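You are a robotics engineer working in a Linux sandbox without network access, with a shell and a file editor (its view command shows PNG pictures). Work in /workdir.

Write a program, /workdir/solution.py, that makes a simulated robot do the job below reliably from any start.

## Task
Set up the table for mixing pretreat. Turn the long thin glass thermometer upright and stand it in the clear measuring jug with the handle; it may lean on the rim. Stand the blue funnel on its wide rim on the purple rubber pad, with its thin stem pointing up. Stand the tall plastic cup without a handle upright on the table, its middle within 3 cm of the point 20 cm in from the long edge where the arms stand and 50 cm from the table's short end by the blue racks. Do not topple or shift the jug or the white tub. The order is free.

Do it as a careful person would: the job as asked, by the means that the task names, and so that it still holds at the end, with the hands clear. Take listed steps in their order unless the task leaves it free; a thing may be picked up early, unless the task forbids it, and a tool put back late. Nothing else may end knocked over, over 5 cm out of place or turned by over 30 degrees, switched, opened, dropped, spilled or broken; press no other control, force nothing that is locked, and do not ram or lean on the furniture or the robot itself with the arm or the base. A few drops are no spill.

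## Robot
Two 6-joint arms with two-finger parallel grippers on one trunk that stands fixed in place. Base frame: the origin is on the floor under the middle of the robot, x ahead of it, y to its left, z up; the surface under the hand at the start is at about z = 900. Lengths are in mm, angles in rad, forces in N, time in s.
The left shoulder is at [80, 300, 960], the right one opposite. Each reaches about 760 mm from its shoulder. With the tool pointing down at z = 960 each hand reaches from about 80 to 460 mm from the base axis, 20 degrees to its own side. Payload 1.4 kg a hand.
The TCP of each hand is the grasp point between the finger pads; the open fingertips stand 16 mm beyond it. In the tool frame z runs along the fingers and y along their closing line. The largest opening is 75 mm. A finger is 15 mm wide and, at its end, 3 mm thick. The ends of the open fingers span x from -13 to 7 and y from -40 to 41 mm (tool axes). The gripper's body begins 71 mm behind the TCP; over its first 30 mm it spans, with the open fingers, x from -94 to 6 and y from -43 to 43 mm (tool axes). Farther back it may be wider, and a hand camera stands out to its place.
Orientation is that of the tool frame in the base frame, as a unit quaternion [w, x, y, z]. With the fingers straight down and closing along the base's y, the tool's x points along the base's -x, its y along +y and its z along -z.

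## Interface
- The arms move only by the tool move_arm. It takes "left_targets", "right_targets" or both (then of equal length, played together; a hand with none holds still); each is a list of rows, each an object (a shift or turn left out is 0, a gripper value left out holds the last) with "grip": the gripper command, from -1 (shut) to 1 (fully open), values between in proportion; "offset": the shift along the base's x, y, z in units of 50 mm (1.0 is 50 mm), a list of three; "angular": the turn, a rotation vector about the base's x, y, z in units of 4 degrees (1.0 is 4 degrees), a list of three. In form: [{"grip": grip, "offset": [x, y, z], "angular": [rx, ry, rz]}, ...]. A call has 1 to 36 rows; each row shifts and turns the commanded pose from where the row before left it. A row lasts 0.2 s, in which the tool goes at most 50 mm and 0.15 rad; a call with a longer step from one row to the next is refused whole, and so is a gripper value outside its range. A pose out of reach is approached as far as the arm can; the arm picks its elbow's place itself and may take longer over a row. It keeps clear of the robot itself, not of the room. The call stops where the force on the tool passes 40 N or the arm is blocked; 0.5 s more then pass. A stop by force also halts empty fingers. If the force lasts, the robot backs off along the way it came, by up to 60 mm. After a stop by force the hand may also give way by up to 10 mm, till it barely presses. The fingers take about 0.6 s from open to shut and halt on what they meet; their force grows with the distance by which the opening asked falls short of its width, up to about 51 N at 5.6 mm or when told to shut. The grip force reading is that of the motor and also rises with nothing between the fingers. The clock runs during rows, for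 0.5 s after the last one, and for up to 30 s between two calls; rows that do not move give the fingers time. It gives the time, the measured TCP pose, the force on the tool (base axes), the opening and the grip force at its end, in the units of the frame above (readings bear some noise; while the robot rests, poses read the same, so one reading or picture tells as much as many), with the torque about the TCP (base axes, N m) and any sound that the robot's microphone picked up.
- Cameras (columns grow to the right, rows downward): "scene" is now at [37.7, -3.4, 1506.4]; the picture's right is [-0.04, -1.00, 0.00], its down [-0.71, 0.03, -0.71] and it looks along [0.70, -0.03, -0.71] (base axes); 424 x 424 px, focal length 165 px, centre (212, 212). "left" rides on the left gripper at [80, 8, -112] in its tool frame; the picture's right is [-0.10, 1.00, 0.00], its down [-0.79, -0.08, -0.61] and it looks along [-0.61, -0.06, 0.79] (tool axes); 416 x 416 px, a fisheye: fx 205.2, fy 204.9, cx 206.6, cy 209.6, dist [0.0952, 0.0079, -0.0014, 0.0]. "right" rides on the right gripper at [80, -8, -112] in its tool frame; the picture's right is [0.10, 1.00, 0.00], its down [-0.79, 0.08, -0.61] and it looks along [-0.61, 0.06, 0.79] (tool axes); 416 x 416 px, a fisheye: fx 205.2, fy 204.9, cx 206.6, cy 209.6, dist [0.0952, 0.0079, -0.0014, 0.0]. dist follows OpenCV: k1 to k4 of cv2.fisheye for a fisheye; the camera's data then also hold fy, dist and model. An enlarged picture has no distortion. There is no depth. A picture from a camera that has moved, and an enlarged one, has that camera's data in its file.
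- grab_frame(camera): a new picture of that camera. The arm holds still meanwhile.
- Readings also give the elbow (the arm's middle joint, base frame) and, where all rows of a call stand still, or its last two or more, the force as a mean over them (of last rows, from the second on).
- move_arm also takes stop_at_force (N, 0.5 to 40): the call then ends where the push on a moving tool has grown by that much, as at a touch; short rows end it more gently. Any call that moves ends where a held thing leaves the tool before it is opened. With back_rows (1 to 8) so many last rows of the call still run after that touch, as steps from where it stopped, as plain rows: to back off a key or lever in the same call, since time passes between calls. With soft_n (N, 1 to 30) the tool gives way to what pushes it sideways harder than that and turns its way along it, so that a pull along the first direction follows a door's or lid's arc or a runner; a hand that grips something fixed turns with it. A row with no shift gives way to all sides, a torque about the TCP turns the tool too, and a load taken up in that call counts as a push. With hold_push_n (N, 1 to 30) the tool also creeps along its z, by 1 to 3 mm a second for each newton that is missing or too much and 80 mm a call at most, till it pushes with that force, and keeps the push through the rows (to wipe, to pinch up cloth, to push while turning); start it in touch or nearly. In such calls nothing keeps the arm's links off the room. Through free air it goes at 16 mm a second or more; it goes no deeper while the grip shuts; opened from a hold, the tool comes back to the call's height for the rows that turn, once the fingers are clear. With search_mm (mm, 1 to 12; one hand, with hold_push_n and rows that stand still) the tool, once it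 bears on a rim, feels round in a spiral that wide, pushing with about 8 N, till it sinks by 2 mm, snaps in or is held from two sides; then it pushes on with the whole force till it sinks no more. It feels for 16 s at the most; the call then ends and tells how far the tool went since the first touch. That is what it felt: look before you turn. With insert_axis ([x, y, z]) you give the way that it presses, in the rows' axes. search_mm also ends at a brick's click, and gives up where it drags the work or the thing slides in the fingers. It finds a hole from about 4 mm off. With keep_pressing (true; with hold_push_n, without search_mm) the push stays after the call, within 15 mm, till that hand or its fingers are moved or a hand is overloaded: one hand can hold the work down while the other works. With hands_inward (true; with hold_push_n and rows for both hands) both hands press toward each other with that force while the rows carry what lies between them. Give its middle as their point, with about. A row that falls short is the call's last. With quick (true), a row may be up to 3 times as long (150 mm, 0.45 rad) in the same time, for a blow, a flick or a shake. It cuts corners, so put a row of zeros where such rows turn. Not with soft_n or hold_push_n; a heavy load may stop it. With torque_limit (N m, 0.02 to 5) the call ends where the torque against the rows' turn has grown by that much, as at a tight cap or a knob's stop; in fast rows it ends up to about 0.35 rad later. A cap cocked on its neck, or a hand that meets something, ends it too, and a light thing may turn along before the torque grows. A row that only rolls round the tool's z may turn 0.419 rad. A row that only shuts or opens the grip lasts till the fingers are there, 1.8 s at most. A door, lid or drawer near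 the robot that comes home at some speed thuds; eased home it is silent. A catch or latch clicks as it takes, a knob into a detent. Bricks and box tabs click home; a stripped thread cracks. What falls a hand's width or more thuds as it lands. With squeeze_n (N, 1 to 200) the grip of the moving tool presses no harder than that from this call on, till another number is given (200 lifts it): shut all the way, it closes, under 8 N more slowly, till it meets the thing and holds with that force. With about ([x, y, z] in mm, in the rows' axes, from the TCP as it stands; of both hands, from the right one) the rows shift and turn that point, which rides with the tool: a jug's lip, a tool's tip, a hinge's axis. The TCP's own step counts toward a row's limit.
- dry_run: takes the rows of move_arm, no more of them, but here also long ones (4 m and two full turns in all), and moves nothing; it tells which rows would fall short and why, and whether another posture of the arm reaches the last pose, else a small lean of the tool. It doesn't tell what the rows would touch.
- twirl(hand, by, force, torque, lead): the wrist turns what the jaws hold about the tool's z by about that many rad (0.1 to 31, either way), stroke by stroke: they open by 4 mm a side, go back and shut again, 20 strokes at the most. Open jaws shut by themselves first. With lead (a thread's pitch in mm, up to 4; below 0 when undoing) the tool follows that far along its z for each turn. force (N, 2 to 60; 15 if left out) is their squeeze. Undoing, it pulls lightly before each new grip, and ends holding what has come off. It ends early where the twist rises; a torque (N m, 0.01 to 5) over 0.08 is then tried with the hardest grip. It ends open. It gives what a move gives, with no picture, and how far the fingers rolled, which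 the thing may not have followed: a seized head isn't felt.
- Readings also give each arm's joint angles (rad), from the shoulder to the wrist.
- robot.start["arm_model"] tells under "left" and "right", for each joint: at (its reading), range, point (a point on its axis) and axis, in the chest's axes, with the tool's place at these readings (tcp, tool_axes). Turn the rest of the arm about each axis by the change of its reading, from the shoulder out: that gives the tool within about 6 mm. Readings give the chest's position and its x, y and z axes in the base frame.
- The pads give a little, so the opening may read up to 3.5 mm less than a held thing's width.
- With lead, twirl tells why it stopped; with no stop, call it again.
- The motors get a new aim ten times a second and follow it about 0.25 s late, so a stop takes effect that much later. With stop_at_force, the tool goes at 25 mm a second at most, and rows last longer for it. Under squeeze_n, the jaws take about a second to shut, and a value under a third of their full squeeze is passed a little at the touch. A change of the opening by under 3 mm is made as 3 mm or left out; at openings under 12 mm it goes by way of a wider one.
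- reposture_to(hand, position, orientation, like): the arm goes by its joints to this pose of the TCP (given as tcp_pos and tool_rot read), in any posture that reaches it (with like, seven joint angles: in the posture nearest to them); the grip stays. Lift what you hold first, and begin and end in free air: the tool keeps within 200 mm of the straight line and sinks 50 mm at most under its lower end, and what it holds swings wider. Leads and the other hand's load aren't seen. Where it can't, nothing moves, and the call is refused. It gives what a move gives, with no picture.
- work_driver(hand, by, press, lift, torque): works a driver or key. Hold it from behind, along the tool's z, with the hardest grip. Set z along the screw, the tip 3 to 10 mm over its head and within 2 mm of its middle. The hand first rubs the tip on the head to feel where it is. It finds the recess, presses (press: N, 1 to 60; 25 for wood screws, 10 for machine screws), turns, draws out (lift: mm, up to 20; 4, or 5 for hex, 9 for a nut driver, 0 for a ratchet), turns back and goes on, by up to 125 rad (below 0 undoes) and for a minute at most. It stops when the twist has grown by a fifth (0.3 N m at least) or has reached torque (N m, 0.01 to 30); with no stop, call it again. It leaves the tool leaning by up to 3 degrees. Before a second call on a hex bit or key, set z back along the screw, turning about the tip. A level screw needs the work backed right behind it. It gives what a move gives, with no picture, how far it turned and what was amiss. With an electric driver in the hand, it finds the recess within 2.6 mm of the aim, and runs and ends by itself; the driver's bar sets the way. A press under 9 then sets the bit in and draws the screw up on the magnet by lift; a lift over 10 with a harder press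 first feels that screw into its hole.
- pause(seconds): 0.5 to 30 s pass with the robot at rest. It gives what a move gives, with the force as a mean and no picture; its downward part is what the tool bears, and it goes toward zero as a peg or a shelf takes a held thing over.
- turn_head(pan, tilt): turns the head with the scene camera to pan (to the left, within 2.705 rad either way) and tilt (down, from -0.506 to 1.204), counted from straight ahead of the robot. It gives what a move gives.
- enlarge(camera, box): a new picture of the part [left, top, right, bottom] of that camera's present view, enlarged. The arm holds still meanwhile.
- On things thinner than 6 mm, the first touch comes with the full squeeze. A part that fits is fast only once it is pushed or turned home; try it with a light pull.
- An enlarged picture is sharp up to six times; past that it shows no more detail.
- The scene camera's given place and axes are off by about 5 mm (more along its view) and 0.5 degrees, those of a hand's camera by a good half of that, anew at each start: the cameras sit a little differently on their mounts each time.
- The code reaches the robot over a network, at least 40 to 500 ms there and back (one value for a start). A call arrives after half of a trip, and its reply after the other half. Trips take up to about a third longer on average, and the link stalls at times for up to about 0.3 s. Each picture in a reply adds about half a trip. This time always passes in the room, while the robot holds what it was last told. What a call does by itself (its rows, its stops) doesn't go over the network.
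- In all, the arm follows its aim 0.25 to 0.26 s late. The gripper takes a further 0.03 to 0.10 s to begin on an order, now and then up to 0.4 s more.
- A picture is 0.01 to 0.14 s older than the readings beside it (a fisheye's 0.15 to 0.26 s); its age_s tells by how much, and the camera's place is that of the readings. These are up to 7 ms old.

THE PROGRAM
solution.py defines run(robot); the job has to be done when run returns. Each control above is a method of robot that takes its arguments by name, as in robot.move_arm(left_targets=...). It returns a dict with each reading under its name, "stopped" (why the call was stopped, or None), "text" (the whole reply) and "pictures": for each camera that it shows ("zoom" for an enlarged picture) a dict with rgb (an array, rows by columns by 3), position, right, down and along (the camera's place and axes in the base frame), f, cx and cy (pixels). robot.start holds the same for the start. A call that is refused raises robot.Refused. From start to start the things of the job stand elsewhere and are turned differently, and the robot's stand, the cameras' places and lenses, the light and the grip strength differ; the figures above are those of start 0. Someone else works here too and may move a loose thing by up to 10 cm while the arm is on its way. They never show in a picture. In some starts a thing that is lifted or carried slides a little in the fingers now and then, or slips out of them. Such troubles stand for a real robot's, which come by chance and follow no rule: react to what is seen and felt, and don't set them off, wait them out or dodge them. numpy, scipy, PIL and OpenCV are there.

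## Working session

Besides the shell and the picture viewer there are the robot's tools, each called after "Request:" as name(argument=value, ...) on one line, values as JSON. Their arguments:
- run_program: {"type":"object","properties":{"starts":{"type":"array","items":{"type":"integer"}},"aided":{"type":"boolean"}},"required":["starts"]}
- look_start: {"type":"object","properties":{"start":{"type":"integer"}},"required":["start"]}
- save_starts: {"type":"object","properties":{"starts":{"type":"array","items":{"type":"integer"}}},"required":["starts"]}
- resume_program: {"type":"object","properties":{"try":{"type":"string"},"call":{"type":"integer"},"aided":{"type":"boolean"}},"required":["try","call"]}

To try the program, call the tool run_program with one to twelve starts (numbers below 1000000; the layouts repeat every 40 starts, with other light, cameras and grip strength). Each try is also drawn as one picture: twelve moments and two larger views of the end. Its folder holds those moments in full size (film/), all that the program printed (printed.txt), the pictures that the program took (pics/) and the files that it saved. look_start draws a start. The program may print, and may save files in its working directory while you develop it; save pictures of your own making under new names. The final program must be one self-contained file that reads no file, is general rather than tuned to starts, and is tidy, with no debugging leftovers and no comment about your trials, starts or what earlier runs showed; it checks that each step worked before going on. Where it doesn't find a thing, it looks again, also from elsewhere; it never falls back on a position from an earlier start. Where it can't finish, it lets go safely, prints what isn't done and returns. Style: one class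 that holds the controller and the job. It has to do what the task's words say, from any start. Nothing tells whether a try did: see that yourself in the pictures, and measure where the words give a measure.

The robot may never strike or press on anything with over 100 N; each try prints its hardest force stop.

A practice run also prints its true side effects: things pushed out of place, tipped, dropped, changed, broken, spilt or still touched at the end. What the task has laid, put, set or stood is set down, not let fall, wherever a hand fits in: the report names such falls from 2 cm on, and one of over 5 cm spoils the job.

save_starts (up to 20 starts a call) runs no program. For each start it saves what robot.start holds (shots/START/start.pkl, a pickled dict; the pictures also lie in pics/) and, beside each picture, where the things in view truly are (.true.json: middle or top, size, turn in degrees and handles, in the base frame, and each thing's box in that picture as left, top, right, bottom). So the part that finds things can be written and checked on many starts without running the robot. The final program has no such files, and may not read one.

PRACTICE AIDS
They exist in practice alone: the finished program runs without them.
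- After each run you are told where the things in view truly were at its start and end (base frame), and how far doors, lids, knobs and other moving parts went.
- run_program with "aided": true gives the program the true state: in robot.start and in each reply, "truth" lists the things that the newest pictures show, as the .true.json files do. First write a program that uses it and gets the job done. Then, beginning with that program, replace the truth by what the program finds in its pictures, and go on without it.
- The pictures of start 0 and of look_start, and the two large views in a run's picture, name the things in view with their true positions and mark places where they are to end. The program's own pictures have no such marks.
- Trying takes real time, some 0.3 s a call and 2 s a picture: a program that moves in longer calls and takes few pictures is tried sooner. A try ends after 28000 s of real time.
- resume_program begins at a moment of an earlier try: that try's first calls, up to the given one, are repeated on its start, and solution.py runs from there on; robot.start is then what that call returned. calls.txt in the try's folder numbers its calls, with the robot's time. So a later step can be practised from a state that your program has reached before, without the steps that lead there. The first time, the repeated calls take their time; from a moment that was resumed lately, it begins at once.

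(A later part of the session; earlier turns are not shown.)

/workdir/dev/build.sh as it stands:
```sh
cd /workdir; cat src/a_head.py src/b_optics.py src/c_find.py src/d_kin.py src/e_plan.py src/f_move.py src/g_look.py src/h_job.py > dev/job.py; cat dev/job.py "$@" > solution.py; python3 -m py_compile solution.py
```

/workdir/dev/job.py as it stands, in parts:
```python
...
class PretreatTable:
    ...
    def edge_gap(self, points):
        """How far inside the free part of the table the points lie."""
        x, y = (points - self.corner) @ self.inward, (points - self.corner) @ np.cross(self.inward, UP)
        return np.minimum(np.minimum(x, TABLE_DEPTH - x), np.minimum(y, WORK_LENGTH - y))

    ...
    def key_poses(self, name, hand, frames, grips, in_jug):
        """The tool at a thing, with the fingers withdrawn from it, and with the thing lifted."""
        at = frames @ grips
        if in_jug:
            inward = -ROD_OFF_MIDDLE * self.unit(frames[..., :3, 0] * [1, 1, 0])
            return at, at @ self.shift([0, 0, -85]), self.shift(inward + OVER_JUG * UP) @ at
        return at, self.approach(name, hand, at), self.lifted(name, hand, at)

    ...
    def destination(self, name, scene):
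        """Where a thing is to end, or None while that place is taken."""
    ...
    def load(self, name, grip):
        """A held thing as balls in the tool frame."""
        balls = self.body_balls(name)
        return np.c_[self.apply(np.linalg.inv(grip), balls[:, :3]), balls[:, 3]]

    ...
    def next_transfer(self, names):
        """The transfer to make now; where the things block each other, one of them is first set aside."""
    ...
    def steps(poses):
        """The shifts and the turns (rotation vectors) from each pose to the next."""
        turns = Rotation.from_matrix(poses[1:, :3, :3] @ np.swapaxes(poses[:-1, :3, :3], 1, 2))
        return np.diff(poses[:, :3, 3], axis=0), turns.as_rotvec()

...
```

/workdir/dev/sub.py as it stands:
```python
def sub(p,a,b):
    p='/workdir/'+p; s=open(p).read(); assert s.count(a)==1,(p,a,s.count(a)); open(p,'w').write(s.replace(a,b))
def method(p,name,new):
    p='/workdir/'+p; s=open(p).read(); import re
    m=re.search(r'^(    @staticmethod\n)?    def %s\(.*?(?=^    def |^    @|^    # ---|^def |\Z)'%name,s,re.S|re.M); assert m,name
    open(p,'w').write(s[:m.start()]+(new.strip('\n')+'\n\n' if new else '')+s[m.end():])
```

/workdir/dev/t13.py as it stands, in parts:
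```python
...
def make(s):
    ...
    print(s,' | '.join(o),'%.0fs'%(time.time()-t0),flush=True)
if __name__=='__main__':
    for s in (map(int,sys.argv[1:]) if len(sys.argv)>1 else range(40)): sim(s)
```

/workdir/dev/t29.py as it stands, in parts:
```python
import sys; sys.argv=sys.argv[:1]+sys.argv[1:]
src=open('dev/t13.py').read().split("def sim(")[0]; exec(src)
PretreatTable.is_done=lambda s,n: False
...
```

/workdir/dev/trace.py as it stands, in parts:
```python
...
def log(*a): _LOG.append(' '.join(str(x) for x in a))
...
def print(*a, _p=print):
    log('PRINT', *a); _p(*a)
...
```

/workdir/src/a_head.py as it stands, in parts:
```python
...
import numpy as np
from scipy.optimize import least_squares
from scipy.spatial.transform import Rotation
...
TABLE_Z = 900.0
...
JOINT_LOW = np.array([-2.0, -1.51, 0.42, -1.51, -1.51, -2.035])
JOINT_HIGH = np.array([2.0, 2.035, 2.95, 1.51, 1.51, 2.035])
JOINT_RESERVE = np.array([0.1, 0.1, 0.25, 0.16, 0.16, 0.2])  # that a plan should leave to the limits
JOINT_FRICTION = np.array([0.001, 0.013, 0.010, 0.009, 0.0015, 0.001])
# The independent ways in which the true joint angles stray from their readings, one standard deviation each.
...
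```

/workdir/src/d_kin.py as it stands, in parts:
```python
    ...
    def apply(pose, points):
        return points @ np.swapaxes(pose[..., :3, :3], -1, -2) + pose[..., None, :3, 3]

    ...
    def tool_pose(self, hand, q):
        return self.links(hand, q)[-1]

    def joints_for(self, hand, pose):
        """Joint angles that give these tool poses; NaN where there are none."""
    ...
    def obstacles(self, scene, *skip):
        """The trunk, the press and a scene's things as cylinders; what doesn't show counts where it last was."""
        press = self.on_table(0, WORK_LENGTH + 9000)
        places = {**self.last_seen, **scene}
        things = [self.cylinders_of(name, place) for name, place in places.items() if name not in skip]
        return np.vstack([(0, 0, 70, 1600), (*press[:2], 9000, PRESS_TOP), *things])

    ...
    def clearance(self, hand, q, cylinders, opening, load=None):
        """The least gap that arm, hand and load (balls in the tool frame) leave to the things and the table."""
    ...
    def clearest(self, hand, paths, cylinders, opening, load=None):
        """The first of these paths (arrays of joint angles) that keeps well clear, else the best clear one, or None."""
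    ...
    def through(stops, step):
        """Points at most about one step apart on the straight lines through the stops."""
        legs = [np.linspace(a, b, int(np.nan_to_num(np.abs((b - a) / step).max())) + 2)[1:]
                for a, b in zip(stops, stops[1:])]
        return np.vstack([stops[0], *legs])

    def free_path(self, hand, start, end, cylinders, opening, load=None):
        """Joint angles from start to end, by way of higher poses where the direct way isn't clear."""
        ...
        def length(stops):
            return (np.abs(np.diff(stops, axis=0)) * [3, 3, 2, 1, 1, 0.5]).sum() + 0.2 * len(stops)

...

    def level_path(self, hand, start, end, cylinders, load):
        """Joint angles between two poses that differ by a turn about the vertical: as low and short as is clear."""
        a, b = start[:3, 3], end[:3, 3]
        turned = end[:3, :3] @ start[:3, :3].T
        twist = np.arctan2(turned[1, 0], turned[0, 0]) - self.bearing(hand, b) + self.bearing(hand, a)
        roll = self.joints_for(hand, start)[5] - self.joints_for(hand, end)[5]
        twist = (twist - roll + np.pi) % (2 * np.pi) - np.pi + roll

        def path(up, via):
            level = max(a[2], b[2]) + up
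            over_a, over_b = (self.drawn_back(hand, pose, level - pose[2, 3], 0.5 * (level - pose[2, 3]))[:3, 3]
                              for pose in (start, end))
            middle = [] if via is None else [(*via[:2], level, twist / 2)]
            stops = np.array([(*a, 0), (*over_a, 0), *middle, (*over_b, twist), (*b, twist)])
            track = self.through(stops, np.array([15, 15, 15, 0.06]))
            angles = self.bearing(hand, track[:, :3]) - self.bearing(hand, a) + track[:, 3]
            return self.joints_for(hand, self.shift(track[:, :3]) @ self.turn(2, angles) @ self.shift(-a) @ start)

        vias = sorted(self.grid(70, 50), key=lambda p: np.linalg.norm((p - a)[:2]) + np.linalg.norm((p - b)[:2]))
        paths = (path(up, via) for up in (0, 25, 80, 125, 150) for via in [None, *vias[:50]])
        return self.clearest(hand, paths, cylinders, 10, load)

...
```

```bash
cd /workdir && python3 - <<'EOF'
import sys; sys.path.insert(0,'dev')
from sub import *
sub('src/a_head.py','from scipy.optimize import least_squares','from scipy.optimize import least_squares, minimize')
sub('src/a_head.py',"JOINT_FRICTION =","JOINT_SWAY = np.array([3.0, 3.0, 2.0, 1.0, 1.0, 0.5])        # how much each joint counts in a path's length\nJOINT_FRICTION =")
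sub('src/d_kin.py',"* [3, 3, 2, 1, 1, 0.5]).sum()","* JOINT_SWAY).sum()")
sub('src/d_kin.py','''    def level_path(self''','''    def low_path(self, hand, start, end, cylinders, load):
        """Joint angles from start to end that keep the load low and well over the table, in case it slips; or None."""
        def risk(q):
            middle = self.apply(self.tool_pose(hand, q), load[:, :3]).mean(-2)
            height = middle[..., 2] - TABLE_Z
            overhang = np.maximum(80 + height / 2 - self.edge_gap(middle), 0)
            tight = np.maximum(55 - self.clearance(hand, q, cylinders, 10, load), 0)
            return 0.3 + (height / 100) ** 2 + (overhang / 30) ** 2 + (tight / 10) ** 2

        def strain(x):
            q = np.vstack([start, x.reshape(-1, 6), end])
            risks, moves = risk(q + 1e-4 * np.eye(7, 6, -1)[:, None]), np.diff(q, axis=0) * JOINT_SWAY
            weights, lengths = risks[0, 1:] + risks[0, :-1], (moves ** 2).sum(1)
            slopes = ((risks[1:] - risks[0]) / 1e-4)[:, 1:-1] * (lengths[1:] + lengths[:-1])
            return weights @ lengths, (slopes.T - 2 * JOINT_SWAY * np.diff(weights[:, None] * moves, axis=0)).ravel()

        if np.isnan([start, end]).any():
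            return None
        plain = self.free_path(hand, start, end, cylinders, 10, load)
        guess = np.linspace(start, end, 50) if plain is None else plain
        guess = guess[np.linspace(0, len(guess) - 1, 32).astype(int)][1:-1]
        limits = np.c_[JOINT_LOW + 0.05, JOINT_HIGH - 0.05] + self.play[hand][:, None]
        fit = minimize(strain, guess.ravel(), jac=True, bounds=np.tile(limits, (len(guess), 1)),
                       options={'maxiter': 120})
        bent = self.through([start, *fit.x.reshape(-1, 6), end], 0.04)
        return self.clearest(hand, [path for path in (bent, plain) if path is not None], cylinders, 10, load)

    def level_path(self''')
EOF
cat > dev/t35.py <<'EOF'
import sys; sys.argv=[sys.argv[0]]+sys.argv[1:]
exec(open('dev/t13.py').read().split("if __name__")[0])
def stats(J,h,p,load,cyl):
    if p is None: return 'None'
    T=J.tool_pose(h,p); off,tw=J.steps(T) if hasattr(J,'steps') else (np.diff(T[:,:3,3],axis=0),Rotation.from_matrix(T[1:,:3,:3]@np.swapaxes(T[:-1,:3,:3],1,2)).as_rotvec())
    w=np.maximum(np.linalg.norm(off,axis=1)/50,np.linalg.norm(tw,axis=1)/.15)
    mid=J.apply(T,load[:,:3]).mean(-2); H=mid[1:,2]-900; E=J.edge_gap(mid)[1:]; g=J.clearance(h,p,cyl,10,load)
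    return 'rows %4.1f meanH %3.0f maxH %3.0f minE %4.0f over %.1f gap %3.0f/%3.0f/%3.0f'%(w.sum(),H@w/w.sum(),H.max(),E.min(),w@(E<30+H/4),g[0],g[3:-3].min(),g[-1])
for s in map(int,sys.argv[1:]):
    J=make(s); names=('cup','funnel','rod')
    for k in range(7):
        m=J.next_transfer(names)
        if m is None: print(s,'stuck'); break
        n,h=m['name'],m['hand']; G=m['grip']; dest=J.destination(n,J.scene); final=dest is not None and np.allclose(np.hstack(dest),np.hstack(m['place'])); jug=final and n=='rod'
        if n=='rod':
            A=J.key_poses(n,h,m['from'],G,False); B=J.key_poses(n,h,m['to'],G,jug); load=J.load(n,G); cyl=J.obstacles(J.scene,n)
            a,b=J.joints_for(h,A[2]),J.joints_for(h,B[2])
            p=J.free_path(h,a,b,cyl,10,load) if jug else J.level_path(h,A[2],B[2],cyl,load)
            t0=time.time(); p2=J.low_path(h,a,b,cyl,load)
            print(s,'jug ' if jug else 'stop',stats(J,h,p,load,cyl),' || ',stats(J,h,p2,load,cyl),'%.1fs'%(time.time()-t0),flush=True)
            if jug: break
        J.scene[n]=m['place']
        if final: names=tuple(x for x in names if x!=n)
EOF
export OMP_NUM_THREADS=1 OPENBLAS_NUM_THREADS=1; (python3 dev/t35.py $(seq 0 2 39) > /tmp/a.txt 2>&1 &  python3 dev/t35.py $(seq 1 2 39) > /tmp/b.txt 2>&1; wait); cat /tmp/a.txt /tmp/b.txt | sort -n -s
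```

```text
0 jug  rows 15.7 meanH 224 maxH 339 minE  141 over 0.0 gap  32/ 39/ 41  ||  rows 19.1 meanH 157 maxH 339 minE   96 over 0.0 gap  32/ 37/ 41 0.6s
1 jug  rows 19.5 meanH 276 maxH 388 minE   -6 over 16.6 gap  31/ 43/ 41  ||  rows 18.2 meanH 202 maxH 338 minE   28 over 0.7 gap  31/ 30/ 41 0.6s
2 stop rows 10.7 meanH  35 maxH  35 minE   49 over 0.0 gap  49/ 30/ 49  ||  rows 11.4 meanH  43 maxH  47 minE   49 over 0.0 gap  49/ 53/ 49 0.6s
2 jug  rows 16.3 meanH 211 maxH 368 minE   49 over 4.7 gap  49/ 28/ 41  ||  rows 17.7 meanH 168 maxH 338 minE   59 over 0.0 gap  49/ 37/ 41 0.6s
3 jug  rows 22.4 meanH 229 maxH 353 minE   49 over 2.3 gap  -7/ -9/ 41  ||  rows 23.7 meanH 148 maxH 338 minE   49 over 2.2 gap  -7/  0/ 41 0.6s
4 jug  rows 13.9 meanH 259 maxH 438 minE  100 over 1.9 gap  49/ 44/ 41  ||  rows 16.1 meanH 179 maxH 338 minE   94 over 0.0 gap  49/ 41/ 41 0.6s
5 jug  rows 21.0 meanH 249 maxH 340 minE  -82 over 17.0 gap  15/ 31/ 41  ||  rows 25.6 meanH 155 maxH 338 minE   50 over 0.3 gap  15/ 25/ 41 0.6s
6 stop rows  2.0 meanH  35 maxH  35 minE   49 over 0.0 gap  49/ 49/ 49  ||  rows  2.9 meanH  40 maxH  41 minE   49 over 0.0 gap  49/ 51/ 49 0.6s
6 jug  rows 17.0 meanH 295 maxH 399 minE   56 over 8.2 gap  49/ 45/ 41  ||  rows 25.4 meanH 200 maxH 338 minE   57 over 0.7 gap  49/ 38/ 41 0.6s
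7 stop rows  5.8 meanH  35 maxH  35 minE   85 over 0.0 gap  38/ 27/ 44  ||  rows  6.3 meanH  41 maxH  43 minE   86 over 0.0 gap  38/ 49/ 44 0.6s
7 jug  rows 22.9 meanH 339 maxH 465 minE   59 over 16.9 gap  49/ 41/ 41  ||  rows 20.0 meanH 218 maxH 339 minE   76 over 2.7 gap  49/ 42/ 41 0.5s
8 jug  rows 14.8 meanH 275 maxH 338 minE  126 over 0.0 gap  20/ 40/ 41  ||  rows 17.2 meanH 166 maxH 338 minE  131 over 0.0 gap  20/ 37/ 41 0.5s
9 stop rows 12.6 meanH  35 maxH  35 minE  110 over 0.0 gap  14/ 19/ 49  ||  rows 12.8 meanH  46 maxH  55 minE  112 over 0.0 gap  14/ 28/ 49 1.3s
9 jug  rows 22.7 meanH 339 maxH 468 minE   75 over 16.3 gap  49/ 39/ 41  ||  rows 21.0 meanH 203 maxH 338 minE  104 over 0.9 gap  49/ 41/ 41 0.6s
10 stop rows  1.4 meanH  35 maxH  35 minE   49 over 0.0 gap  49/ 47/ 29  ||  rows  2.2 meanH  39 maxH  43 minE   49 over 0.0 gap  49/ 33/ 29 0.5s
10 jug  rows 19.4 meanH 271 maxH 388 minE  -54 over 19.1 gap  37/ 44/ 41  ||  rows 17.1 meanH 189 maxH 338 minE   56 over 3.4 gap  37/ 37/ 41 0.6s
11 stop rows  7.2 meanH  35 maxH  35 minE  121 over 0.0 gap  22/ 25/ 49  ||  rows  8.6 meanH  44 maxH  52 minE  123 over 0.0 gap  22/ 36/ 49 0.6s
11 jug  rows 21.1 meanH 232 maxH 338 minE  -43 over 13.2 gap  49/ 40/ 41  ||  rows 25.7 meanH 174 maxH 339 minE   53 over 2.6 gap  49/ 39/ 41 0.5s
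12 stop rows  6.7 meanH  35 maxH  35 minE  115 over 0.0 gap  29/ 27/ 48  ||  rows  8.3 meanH  49 maxH  63 minE  118 over 0.0 gap  29/ 52/ 48 0.5s
12 jug  rows 22.3 meanH 338 maxH 464 minE   38 over 14.2 gap  38/ 43/ 41  ||  rows 16.4 meanH 199 maxH 339 minE  116 over 0.0 gap  38/ 42/ 41 0.5s
13 stop rows 12.9 meanH  35 maxH  35 minE  131 over 0.0 gap  19/ 15/ 49  ||  rows 15.7 meanH  46 maxH  56 minE  152 over 0.0 gap  19/ 43/ 49 0.6s
13 jug  rows 21.4 meanH 334 maxH 455 minE   75 over 14.9 gap  49/ 45/ 41  ||  rows 19.5 meanH 204 maxH 338 minE   75 over 2.3 gap  49/ 41/ 41 0.5s
14 jug  rows 17.7 meanH 209 maxH 368 minE   37 over 1.7 gap  30/ 31/ 41  ||  rows 17.8 meanH 167 maxH 338 minE   38 over 0.6 gap  30/ 37/ 41 0.5s
15 stop rows  4.9 meanH  35 maxH  35 minE   48 over 0.0 gap  49/ 49/ 49  ||  rows  5.9 meanH  40 maxH  41 minE   48 over 0.0 gap  49/ 54/ 49 0.5s
15 jug  rows 17.4 meanH 192 maxH 368 minE   55 over 0.0 gap  49/ 22/ 41  ||  rows 17.7 meanH 185 maxH 341 minE   67 over 0.0 gap  49/ 40/ 41 0.5s
16 stop rows 10.8 meanH  35 maxH  35 minE  104 over 0.0 gap  17/ 32/ 30  ||  rows 11.1 meanH  42 maxH  46 minE   93 over 0.0 gap  17/ 32/ 30 0.6s
16 jug  rows 22.9 meanH 339 maxH 465 minE   59 over 16.9 gap  49/ 41/ 41  ||  rows 20.0 meanH 222 maxH 338 minE  101 over 1.2 gap  49/ 41/ 41 0.6s
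17 jug  rows 16.2 meanH 272 maxH 368 minE  155 over 0.0 gap  49/ 35/ 41  ||  rows 17.3 meanH 195 maxH 340 minE  112 over 0.0 gap  49/ 43/ 41 0.5s
18 stop rows  6.7 meanH  35 maxH  35 minE   51 over 0.0 gap  49/ 49/ 49  ||  rows  7.3 meanH  40 maxH  41 minE   51 over 0.0 gap  49/ 52/ 49 0.5s
18 jug  rows 16.9 meanH 280 maxH 358 minE    3 over 11.9 gap  49/ 40/ 41  ||  rows 25.7 meanH 206 maxH 340 minE   57 over 0.0 gap  49/ 37/ 41 0.5s
19 jug  rows 20.0 meanH 315 maxH 438 minE   72 over 8.1 gap  -3/ 17/ 41  ||  rows 20.0 meanH 315 maxH 438 minE   72 over 8.1 gap  -3/ 17/ 41 0.7s
20 jug  rows 20.5 meanH 307 maxH 419 minE  117 over 0.0 gap  34/ 45/ 41  ||  rows 21.9 meanH 181 maxH 343 minE  111 over 0.0 gap  34/ 39/ 41 0.5s
21 jug  rows 15.6 meanH 276 maxH 338 minE  100 over 1.7 gap  49/ 37/ 41  ||  rows 17.2 meanH 183 maxH 338 minE  113 over 0.0 gap  49/ 36/ 41 0.5s
22 stop rows  3.3 meanH  35 maxH  35 minE   48 over 0.0 gap  49/ 49/ 35  ||  rows  3.9 meanH  38 maxH  42 minE   48 over 0.0 gap  49/ 39/ 35 0.5s
22 jug  rows 18.4 meanH 269 maxH 388 minE    5 over 12.6 gap  49/ 54/ 41  ||  rows 18.9 meanH 156 maxH 338 minE   57 over 0.0 gap  49/ 38/ 41 0.5s
23 stop rows  4.9 meanH  35 maxH  35 minE   48 over 0.0 gap  49/ 49/ 49  ||  rows  5.3 meanH  40 maxH  41 minE   48 over 0.0 gap  49/ 51/ 49 0.6s
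23 jug  rows 17.3 meanH 262 maxH 388 minE   56 over 0.0 gap  49/ 50/ 41  ||  rows 18.8 meanH 165 maxH 338 minE   55 over 0.0 gap  49/ 40/ 41 0.6s
24 stop rows  5.5 meanH  35 maxH  35 minE   48 over 0.0 gap  49/ 43/ 39  ||  rows  6.4 meanH  38 maxH  42 minE   44 over 0.0 gap  49/ 42/ 39 0.6s
24 jug  rows 16.3 meanH 214 maxH 353 minE   53 over 0.0 gap  49/ 45/ 41  ||  rows 19.2 meanH 172 maxH 339 minE   55 over 0.0 gap  49/ 36/ 41 0.5s
25 stop rows  5.8 meanH  35 maxH  35 minE   48 over 0.0 gap  36/ 49/ 49  ||  rows  7.0 meanH  40 maxH  41 minE   48 over 0.0 gap  36/ 53/ 49 0.6s
25 jug  rows 17.6 meanH 202 maxH 368 minE   28 over 2.6 gap  49/ 23/ 41  ||  rows 16.5 meanH 197 maxH 339 minE   66 over 0.0 gap  49/ 44/ 41 0.6s
26 stop rows  5.0 meanH  35 maxH  35 minE   67 over 0.0 gap  49/ 49/ 49  ||  rows  5.2 meanH  40 maxH  41 minE   77 over 0.0 gap  49/ 54/ 49 0.8s
26 jug  rows 22.8 meanH 347 maxH 501 minE   90 over 3.2 gap  49/ 44/ 41  ||  rows 19.7 meanH 197 maxH 338 minE   90 over 1.7 gap  49/ 41/ 41 0.5s
27 jug  rows 17.1 meanH 201 maxH 338 minE   -9 over 12.3 gap  28/ 24/ 41  ||  rows 19.6 meanH 167 maxH 338 minE  101 over 0.6 gap  28/ 28/ 41 0.5s
28 stop rows  4.9 meanH  35 maxH  35 minE   48 over 0.0 gap  49/ 49/ 49  ||  rows  5.9 meanH  40 maxH  41 minE   48 over 0.0 gap  49/ 53/ 49 0.5s
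28 jug  rows 19.1 meanH 234 maxH 353 minE   31 over 2.6 gap  49/ 43/ 41  ||  rows 22.4 meanH 168 maxH 341 minE   56 over 0.0 gap  49/ 39/ 41 0.5s
29 stop rows  6.1 meanH  35 maxH  35 minE   49 over 0.0 gap  49/ 49/ 49  ||  rows  6.7 meanH  40 maxH  43 minE   49 over 0.0 gap  49/ 53/ 49 1.0s
29 jug  rows 21.9 meanH 348 maxH 493 minE   46 over 17.3 gap  36/ 43/ 41  ||  rows 21.9 meanH 348 maxH 493 minE   46 over 17.3 gap  36/ 43/ 41 0.6s
30 stop rows  2.2 meanH  35 maxH  35 minE  100 over 0.0 gap  49/ 49/ 49  ||  rows  2.3 meanH  40 maxH  41 minE  102 over 0.0 gap  49/ 54/ 49 0.6s
30 jug  rows 21.8 meanH 318 maxH 414 minE  105 over 4.0 gap  49/ 37/ 41  ||  rows 20.8 meanH 221 maxH 338 minE  162 over 0.0 gap  49/ 41/ 41 0.6s
31 jug  rows 22.9 meanH 337 maxH 462 minE   85 over 7.6 gap  28/ 41/ 41  ||  rows 23.5 meanH 207 maxH 338 minE  113 over 0.0 gap  28/ 41/ 41 0.6s
32 stop rows  6.5 meanH  35 maxH  35 minE  116 over 0.0 gap  49/ 49/ 49  ||  rows  6.5 meanH  40 maxH  41 minE  117 over 0.0 gap  49/ 54/ 49 0.6s
32 jug  rows 22.5 meanH 339 maxH 490 minE  151 over 0.0 gap  49/ 43/ 41  ||  rows 19.9 meanH 196 maxH 338 minE  151 over 0.0 gap  49/ 43/ 41 0.6s
33 stop rows  4.2 meanH  35 maxH  35 minE   48 over 0.0 gap  36/ 36/ 49  ||  rows  6.6 meanH  39 maxH  40 minE   48 over 0.0 gap  36/ 48/ 49 0.6s
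33 jug  rows 20.7 meanH 299 maxH 442 minE   28 over 1.3 gap  49/ 26/ 41  ||  rows 17.2 meanH 214 maxH 339 minE   60 over 0.0 gap  49/ 29/ 41 0.6s
34 jug  rows 22.8 meanH 271 maxH 388 minE   77 over 0.5 gap  17/ 24/ 41  ||  rows 22.8 meanH 271 maxH 388 minE   77 over 0.5 gap  17/ 24/ 41 0.8s
35 stop rows  4.9 meanH  35 maxH  35 minE  155 over 0.0 gap  49/ 49/ 49  ||  rows  5.0 meanH  41 maxH  41 minE  155 over 0.0 gap  49/ 54/ 49 0.6s
35 jug  rows 22.2 meanH 335 maxH 452 minE   78 over 12.8 gap  49/ 44/ 41  ||  rows 21.7 meanH 199 maxH 338 minE  117 over 0.0 gap  49/ 41/ 41 0.6s
36 jug  rows 17.7 meanH 258 maxH 388 minE   16 over 7.5 gap  28/ 29/ 41  ||  rows 16.6 meanH 174 maxH 338 minE  107 over 0.0 gap  28/ 36/ 41 0.6s
37 stop rows  6.7 meanH  35 maxH  35 minE   49 over 0.0 gap  49/ 34/ 48  ||  rows  7.0 meanH  40 maxH  41 minE   49 over 0.0 gap  49/ 49/ 48 0.7s
37 jug  rows 22.3 meanH 330 maxH 482 minE   64 over 3.0 gap  48/ 43/ 41  ||  rows 17.6 meanH 175 maxH 338 minE   58 over 0.0 gap  48/ 37/ 41 0.6s
38 stop rows  5.4 meanH  35 maxH  35 minE   48 over 0.0 gap  49/ 49/ 49  ||  rows  5.8 meanH  40 maxH  41 minE   48 over 0.0 gap  49/ 53/ 49 0.6s
38 jug  rows 18.3 meanH 202 maxH 368 minE   28 over 2.4 gap  49/ 25/ 41  ||  rows 17.0 meanH 201 maxH 340 minE   58 over 0.0 gap  49/ 41/ 41 0.6s
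39 stop rows  6.1 meanH  35 maxH  35 minE   51 over 0.0 gap  44/ 39/ 43  ||  rows  6.9 meanH  40 maxH  41 minE   51 over 0.0 gap  44/ 49/ 43 0.6s
39 jug  rows 13.8 meanH 247 maxH 338 minE   56 over 6.1 gap  43/ 35/ 41  ||  rows 17.0 meanH 188 maxH 340 minE   57 over 0.0 gap  43/ 26/ 41 0.6s
```

```bash
cd /workdir && ls runs | tail -30; ls runs/036_start1232; cat dev/sm.py; cat dev/lg.sh; grep -h "sight_again\|again" runs/03[0-6]*/printed.txt | head -40
```

```text
033_start68
033_start77
034_start40
034_start41
034_start43
034_start44
034_start46
034_start47
034_start49
034_start50
034_start51
034_start52
034_start53
034_start54
035_start1030
035_start1111
035_start1232
035_start135
035_start258
035_start339
035_start420
035_start501
035_start622
035_start705
035_start827
035_start909
036_start1111
036_start1232
037_start1232
038_start1232
calls.txt
film
film.png
joints.pkl
log.txt
pics
printed.txt
solution.py
states.pkl
views.pkl
# one compact line per step of each run
import sys,re
for run in sys.argv[1:]:
    o=[]
    for l in open(run+'/log.txt'):
        l=re.sub(r'\[ +','[',l); l=re.sub(r' +',' ',l)
        if m:=re.search(r'gauge (\w)\w+ \[(.*?)\] \[(.*?)\]',l): o.append('g%s(%s|%s)'%(m[1],m[2].strip(),m[3].replace('.','').strip()))
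        elif m:=re.search(r'MAKE (\w+) (\w)\w+ cost (\S+) tilt (\S+)',l): o.append('\n  %s %s t%s:'%(m[1],m[2],m[4]))
        elif m:=re.search(r'SWEEP (\w+) (\w)\w+ (\S+) worth (\S+) D (\S+)',l): o.append('\n  SW %s %s%s D%s:'%(m[1],m[2],m[3],m[5]))
        elif m:=re.search(r' sight .*\[(\S+?)\.[^\[]*\] tcp moves \[(.*?)\]',l): o.append('s%s/%.0f'%(m[1],sum(float(a)**2 for a in m[2].split())**.5))
        elif m:=re.search(r'touch (\w+) .* err \[(.*?)\] calls (\d+)',l): o.append('T%s%.0f/%s'%('' if m[1]=='True' else 'NO',float(m[2].split()[2]),m[3]))
        elif m:=re.search(r'shut w (\S+)',l): o.append('w'+m[1])
        elif m:=re.search(r'held .* (True|False) foot \[(.*?)\] tilt (\d+).* t(\d+) z\[(\d+)',l): o.append('h%s%+.0f,t%s/%s'%('' if m[1]=='True' else 'NO',float(m[2].split()[2])-float(m[5]),m[3],m[4]))
        elif m:=re.search(r' rod \[.*\] (\d) end-jug .* mid \[(.*?)\] TRUE \[(.*)',l):
            t=re.findall(r'-?\d+\.?\d*',m[3]); o.append('r%s(%s)'%(m[1],','.join('%.0f'%(float(a)-float(b)) for a,b in zip(m[2].split(),t))))
        elif 'REVISE' in l: o.append('REV')
        elif 'PRINT' in l and 'table is set' not in l: o.append('!'+l[6:].strip().split(': ')[-1][:60])
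        elif 'SURVEY' in l and l.count("': [")<6: o.append('MISSING '+','.join(n for n in ('pad','rod','funnel','cup','jug','tub') if "'%s': "%n not in l))
    print(run[5:],*o)
# usage: lg.sh run from to
grep -v "  settle" /workdir/runs/$1/log.txt | sed "s/'//g; s/ \+/ /g; s/\[ /[/g; s/, /,/g; s/\.0\b//g; s/tcp moves/mv/" | sed -n "${2:-1},${3:-999}p" | cut -c1-175
```

```bash
cd /workdir && python3 - <<'EOF'
import glob,re,numpy as np
n=0
for f in sorted(glob.glob('runs/0[23]*/log.txt')):
    P={}
    for l in open(f):
        if 'SURVEY' in l:
            for name in ('jug','tub','pad'):
                m=re.search(r"'%s': \[+ *([-\d.]+),? +([-\d.]+)"%name,l)
                if m: P.setdefault(name,[]).append((float(m[1]),float(m[2])))
    n+=1
    for name,p in P.items():
        d=np.ptp(np.array(p),axis=0)
        if np.hypot(*d)>20: print(f,name,p)
print(n)
EOF
grep -m2 SURVEY runs/034_start40/log.txt; cat dev/trace.py
```

```text
runs/026_start19/log.txt tub [(922.0, 80.0), (942.0, 82.0), (942.0, 82.0), (941.0, 82.0), (941.0, 82.0), (941.0, 82.0)]
runs/026_start24/log.txt tub [(865.0, -23.0), (865.0, -23.0), (865.0, -23.0), (865.0, -23.0), (877.0, -23.0), (877.0, -23.0), (516.0, -1.0), (517.0, -1.0)]
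runs/027_start8/log.txt pad [(463.0, 300.0), (430.0, 374.0), (429.0, 374.0), (429.0, 374.0), (429.0, 374.0)]
80
#22 36s SURVEY {'pad': [497, 302, 912, -85, 53, 0], 'rod': [343, 14, 905, 71, -70, 0], 'funnel': [691, -2, 900], 'cup': [676, 380, 900], 'jug': [609, -331, 900], 'tub': [962, 175, 900]} []
#48 78s SURVEY {'pad': [497, 302, 912, -85, 53, 0], 'rod': [343, 14, 905, 71, -70, 0], 'funnel': [691, -2, 900], 'cup': [498, 9, 900], 'jug': [609, -332, 900], 'tub': [962, 175, 900]} ['cup']


import pickle, copy, time as _time
_STATES = []
np.set_printoptions(precision=1, suppress=True, linewidth=200)
_LOG = []; _VIEWS = []
def log(*a): _LOG.append(' '.join(str(x) for x in a))
class Spy:
    def __init__(s, r): s._r = r; s.n = 0; s.truth = {}
    def __getattr__(s, k):
        v = getattr(s._r, k)
        if k in ('start', 'Refused'): return v
        def f(**kw):
            s.n += 1; o = v(**kw)
            if o.get('truth'): s.truth.update({t['name']: t for t in o['truth']})
            return o
        return f
NAMES = {'cup': 'plastic cup', 'funnel': 'funnel', 'rod': 'lab thermometer', 'jug': 'measuring jug', 'pad': 'rubber pad'}
_JOINTS = []
class Traced(PretreatTable):
    fits = []
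    def command(s, h, poses, pace):
        q0 = s.read_joints(h); super().command(h, poses, pace); p = s.play[h]; s.play[h] = 0 * p; _JOINTS.append((s.robot.n, h, q0, s.joints_for(h, s.aim[h]), s.read_joints(h), s.reading[h + '_contact_force'], s.width(h))); s.play[h] = p
    def tr(s, n):
        t = s.robot.truth.get(NAMES[n]); return '' if t is None else 'TRUE %s y%s t%s z%s' % (t['centre'], t.get('yaw'), t.get('tilt'), t.get('foot_top_z'))
    def L(s, *a): log('#%d %.0fs' % (s.robot.n, s.reading['clock']), *a)
    def survey(s):
        super().survey(); s.L('SURVEY', {k: (v if isinstance(v, np.ndarray) else np.hstack([v[0], 100 * v[1]])).round().astype(int).tolist() for k, v in s.scene.items()}, [n for n in TASKS if s.is_done(n)])
    def make(s, t):
        g = t['grip']; s.L('MAKE', t['name'], t['hand'], 'cost %.1f tilt %.0f' % (t['cost'], np.degrees(np.arcsin(-g[2, 2]))), g[:3, 3], 'to', np.hstack(t['place'])); super().make(t)
    def draw_nearer(s, t):
        s.L('SWEEP', t['name'], t['hand'], t['side'], 'worth %.0f' % (t['worth'] / 70), 'D %.0f' % np.hypot(*(s.scene[t['name']] - s.mount(t['hand']))[:2])); super().draw_nearer(t)
    def view_from(s, h, b):
        v = super().view_from(h, b); s.L('  gauge', h, np.degrees(s.play[h]), (np.array(s.fit[1]) * 100).round()); return v
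    def revise(s, t):
        a = t['number']; super().revise(t); s.L('  REVISE', a, t['number'], 'cost %.1f' % t['cost'])
    def best_fit(s, view, outlines, starts, model, *a):
        x, m = super().best_fit(view, outlines, starts, model, *a); s.fit = x, m; s.fits.append((x, m))
        _VIEWS.append((s.robot.n, (view['rgb'] - 12).clip(0, 255).astype(np.uint8), view['hidden'], np.vstack([s.project(v, p) for v, p, _ in model(x, x)]))); return x, m
    def fit_marks(s, view, marks, spread, *a):
        x, lee, m = super().fit_marks(view, marks, spread, *a); s.fit = x, m; s.seen = m
        if view['dist'] is None: _VIEWS.append((s.robot.n, (view['rgb'] - 12).clip(0, 255).astype(np.uint8), view['hidden'], s.project(view, np.vstack([marks(x), marks(0 * x)]))))
        return x, lee, m
    def sight_upright(s, h, n, d):
        a = s.true_pose(h); r = super().sight_upright(h, n, d); x, m = s.fit
        s.L('  sight', np.degrees(s.strayed(h, x[:6])), x[6:], (np.array(m) * 100).round(), 'tcp moves', (s.tool_pose(h, s.read_joints(h) + s.strayed(h, x[:6])) - a)[:3, 3], s.tr(n)); return r
    def sight_rod(s, h, d):
        a = s.true_pose(h); r = super().sight_rod(h, d); x, m = s.fit
        p = s.play[h] if r is None else r[0]; s.L('  sight', np.degrees(p), 'NONE' if r is None else (r[1][0] - s.scene['rod'][0])[:2], s.seen, (np.array(m) * 100).round(), 'tcp moves', (s.tool_pose(h, s.read_joints(h) + p) - a)[:3, 3], s.tr('rod')); return r
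    def sight_held(s, h, n, g):
        s.fits = []; r = super().sight_held(h, n, g); f = s.true_pose(h) @ np.linalg.inv(g if r is None else r)
        s.L('  held', *[np.r_[x[:3], np.degrees(x[3:]), 100 * m[0]].round().astype(int) for x, m in s.fits], r is not None, 'foot', f[:3, 3], 'tilt %.0f' % np.degrees(np.arccos(f[2, 2])), 'w', s.width(h), s.tr(n)); return r
    def sight_again(s, n, h):
        a = s.scene[n]; r = super().sight_again(n, h); s.L('  %s at' % n, s.scene[n][:2], s.scene[n][:2] - a[:2], s.tr(n)); return r
    def rake(s, t):
        s.L('  RAKE', t['raked']); super().rake(t); s.L('  raked to', s.scene[t['raked']])
    def sight_held_rod(s, h, g, j):
        r = super().sight_held_rod(h, g, j); x, m = s.fit; f = s.true_pose(h) @ np.linalg.inv(r[0])
        s.L('  rod', x[:3], np.degrees(x[3:]), r[1], 'end-jug', f[:3, 3] - s.scene['jug'], 'way', f[:2, 0] * 100, 'mid', f[:3, 3] + 150 * f[:3, 0], s.tr('rod')[:27]); return r
    def settle(s, h, p, *a):
        n = s.robot.n; super().settle(h, p, *a); s.L('    settle', p[:3, 3], 'err', (s.true_pose(h) - p)[:3, 3], 'calls', s.robot.n - n, )
    def touch_down(s, h, p):
        n = s.robot.n; r = super().touch_down(h, p); s.L('    touch', r, p[:3, 3], 'err', (s.true_pose(h) - p)[:3, 3], 'calls', s.robot.n - n); return r
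    def shut(s, h, f):
        super().shut(h, f); s.L('  shut w', s.width(h), s.reading[h + '_gripper_force'])
    def hand_view(s, h):
        v = super().hand_view(h); _STATES.append((s.robot.n, h, dict(v, rgb=v['rgb'].astype(np.float16)), copy.deepcopy({k: getattr(s, k) for k in ('scene', 'play', 'corner', 'inward')}), {k: x for k, x in s.reading.items() if k != 'pictures'})); return v
    def recover(s, t):
        s.L('RECOVER', s.reading['stopped'], [l for l in s.reading['text'].split('\n') if 'reach' in l]); super().recover(t)
def print(*a, _p=print):
    log('PRINT', *a); _p(*a)
def run(robot, job=None):
    try: (job or Traced.run)(Traced(Spy(robot)))
    finally:
        open('log.txt', 'w').write('\n'.join(_LOG) + '\n'); pickle.dump(_VIEWS, open('views.pkl', 'wb')); pickle.dump(_JOINTS, open('joints.pkl', 'wb')); pickle.dump(_STATES, open('states.pkl', 'wb'))
```

```bash
cd /workdir && sh dev/lg.sh 027_start8 | head -60
```

```text
#13 21s gauge left [-0.1 3.2 -4.1 4.1 -2.1 0.1] [96. 98. 84.]
#17 30s gauge right [-0.3 0.4 -0.6 0.7 -1.4 2.5] [53. 75. 76.]
#22 36s SURVEY {pad: [463,300,912,-3,100,0],rod: [448,197,905,-10,-99,0],funnel: [596,77,900],cup: [688,309,900],jug: [459,-282,900],tub: [824,203,900]} []
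#22 36s MAKE funnel left cost 0.7 tilt 32 [-1.7 0. 107.1] to [463.2 299.9 912. ]
#25 49s sight [0. 3.1 -3.8 4.1 -2.2 -0. ] [1.5 -3.2] [91. 0. 73.] mv [-0.4 1.4 -1.4] TRUE [592,67,962] y-132 t0 z[900,1025]
#27 52s sight [0. 3.1 -3.9 4.1 -2.2 -0. ] [-0.8 -0.2] [88. 0. 76.] mv [0. -0. 0.6] TRUE [592,67,962] y-132 t0 z[900,1025]
#30 58s shut w 16 19.5
#33 61s held [0 -3 -1 -1 0 85] True foot [582.8 76.7 930. ] tilt 0 w 16 TRUE [578,68,993] y-132 t0 z[930,1056]
#35 64s held [4 0 -9 0 -4 29] [5 -2 -26 -33 -5 82] True foot [517.6 271.5 939.8] tilt 35 w 14.3 TRUE [481,265,983] y-111 t35 z[895,1072]
PRINT Moving the funnel: the left arm stopped: stopped in row 19 (left hand): the held thing left the tool; the commanded pose is now the measured one
#36 70s RECOVER stopped in row 19 (left hand): the held thing left the tool; the commanded pose is now the measured one []
#44 79s SURVEY {pad: [430,374,912,-37,93,0],rod: [448,197,905,-10,-99,0],funnel: [533,250,900],cup: [688,309,900],jug: [459,-282,900],tub: [824,203,900]} []
#44 79s MAKE funnel left cost 0.9 tilt 22 [-1.9 0. 106.7] to [430.2 374.3 912. ]
#47 88s sight [0.1 2. -1.4 2.7 -2.2 -0.3] [-2.5 -1.6] [91. 96. 74.] mv [-6. 1.7 -8.2] TRUE [530,238,962] y-129 t0 z[900,1025]
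#49 91s sight [0.1 2. -1.5 2.7 -2.1 -0.3] [-0.3 0.2] [86. 94. 77.] mv [0.4 -0.1 0.8] TRUE [530,238,962] y-129 t0 z[900,1025]
#53 98s shut w 16.3 19.7
#55 99s held [0 -3 -1 -1 0 86] True foot [518.3 246.8 925.8] tilt 0 w 16.3 TRUE [516,235,988] y-129 t1 z[924,1051]
#57 102s held [-1 0 0 0 0 87] True foot [418. 366.9 940.1] tilt 1 w 16.3 TRUE [421,352,999] y-114 t0 z[936,1062]
#61 109s touch True [429. 377. 1018.5] err [2.3 0.1 1.3] calls 2
#69 118s SURVEY {pad: [429,374,912,-37,93,0],rod: [448,197,905,-10,-99,0],funnel: [438,374,912],cup: [688,309,900],jug: [459,-282,900],tub: [823,203,900]} [funnel]
#69 118s MAKE rod left cost 4.1 tilt 73 [226.6 -1.8 12.5] to [458.8 -281.9 900. 0. 0. 1. ]
#72 128s sight [-0.1 2.9 -3.8 3.6 -2.2 -0. ] [-0.8 0.1] [] [55.] mv [0.7 -0.1 0.9] TRUE [436,44,905] y-96 t0 z[900,911]
#74 130s sight [-0.1 3.2 -4.1 4. -2.2 0.2] [0.2 -3.2] [yellow] [52.] mv [-0. 0.3 -0.9] TRUE [436,44,905] y-96 t0 z[900,911]
#77 135s touch True [422.4 -31.2 917.5] err [0.9 1.7 0.6] calls 2
#78 135s sight [-0. 3.3 -4.2 4.1 -2.2 -0.5] [-0.3 0.1] [yellow] [60.] mv [-0.4 0.1 0.1] TRUE [436,44,905] y-96 t0 z[900,911]
#79 139s shut w 9.9 26.4
#83 149s jug at [458.8 -281.8] [-0. 0.2] TRUE [476,-279,972] y24 t0 z[900,1045]
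#84 149s rod [-0.9 1.1 0.9] [0.6 -1. ] 2 end-jug [3.8 8.5 188.6] way [-10.7 7.2] mid [446.6 -262.5 1237.3] TRUE [447,-263,1240
#86 150s rod [-0.2 0.6 0.4] [-0. 0.1] 2 end-jug [2.2 2.9 191.6] way [-10.2 9.8] mid [445.7 -264.2 1240.1] TRUE [446,-265,1243
#88 154s rod [-2.3 2.2 3.6] [0.1 -0. ] 2 end-jug [-7.2 13.4 44. ] way [-10. 9.8] mid [436.5 -253.6 1092.5] TRUE [436,-254,1098
#95 167s touch True [407.9 -235.7 1133.7] err [-1. 2.1 -13. ] calls 5
#105 180s SURVEY {pad: [429,374,912,-37,93,0],funnel: [438,374,912],cup: [688,309,900],jug: [455,-281,900],tub: [823,203,900],rod: [455,-281,900,-23,21,95]} [funnel,rod]
#105 180s MAKE cup left cost 0.2 tilt 32 [-1.8 47. 137. ] to [496. 1.7 900. ]
#108 188s sight [0.1 3.2 -4.6 4.7 -1.6 -0. ] [-0.7 -0.3] [75. 97. 67.] mv [-1.2 0. 2.3] TRUE [691,306,970] y-5 t0 z[900,1040]
#110 191s sight [0.1 3. -4.4 4.6 -1.5 0.1] [3.1 0.7] [58. 96. 43.] mv [-0.6 -0.1 0.8] TRUE [691,306,970] y-5 t0 z[900,1040]
#113 196s shut w 6.1 33.3
#116 199s held [-3 -1 3 -2 1 46] [-7 0 6 -8 1 48] True foot [679.1 312.1 933.1] tilt 3 w 6.1 TRUE [677,305,1000] y-9 t1 z[929,1072]
#118 204s held [1 0 0 -4 0 60] [-4 1 0 -3 -1 63] True foot [497.9 7.5 928.2] tilt 5 w 5.8 TRUE [489,15,989] y-42 t3 z[916,1063]
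#122 213s touch True [515.9 44.5 1033.6] err [6. -3.8 5.4] calls 3
#131 223s SURVEY {pad: [429,374,912,-37,93,0],funnel: [438,374,912],cup: [501,2,900],jug: [455,-281,900],tub: [823,203,900],rod: [455,-281,900,-23,21,95]} [cup,funnel,rod]
PRINT The table is set.
```

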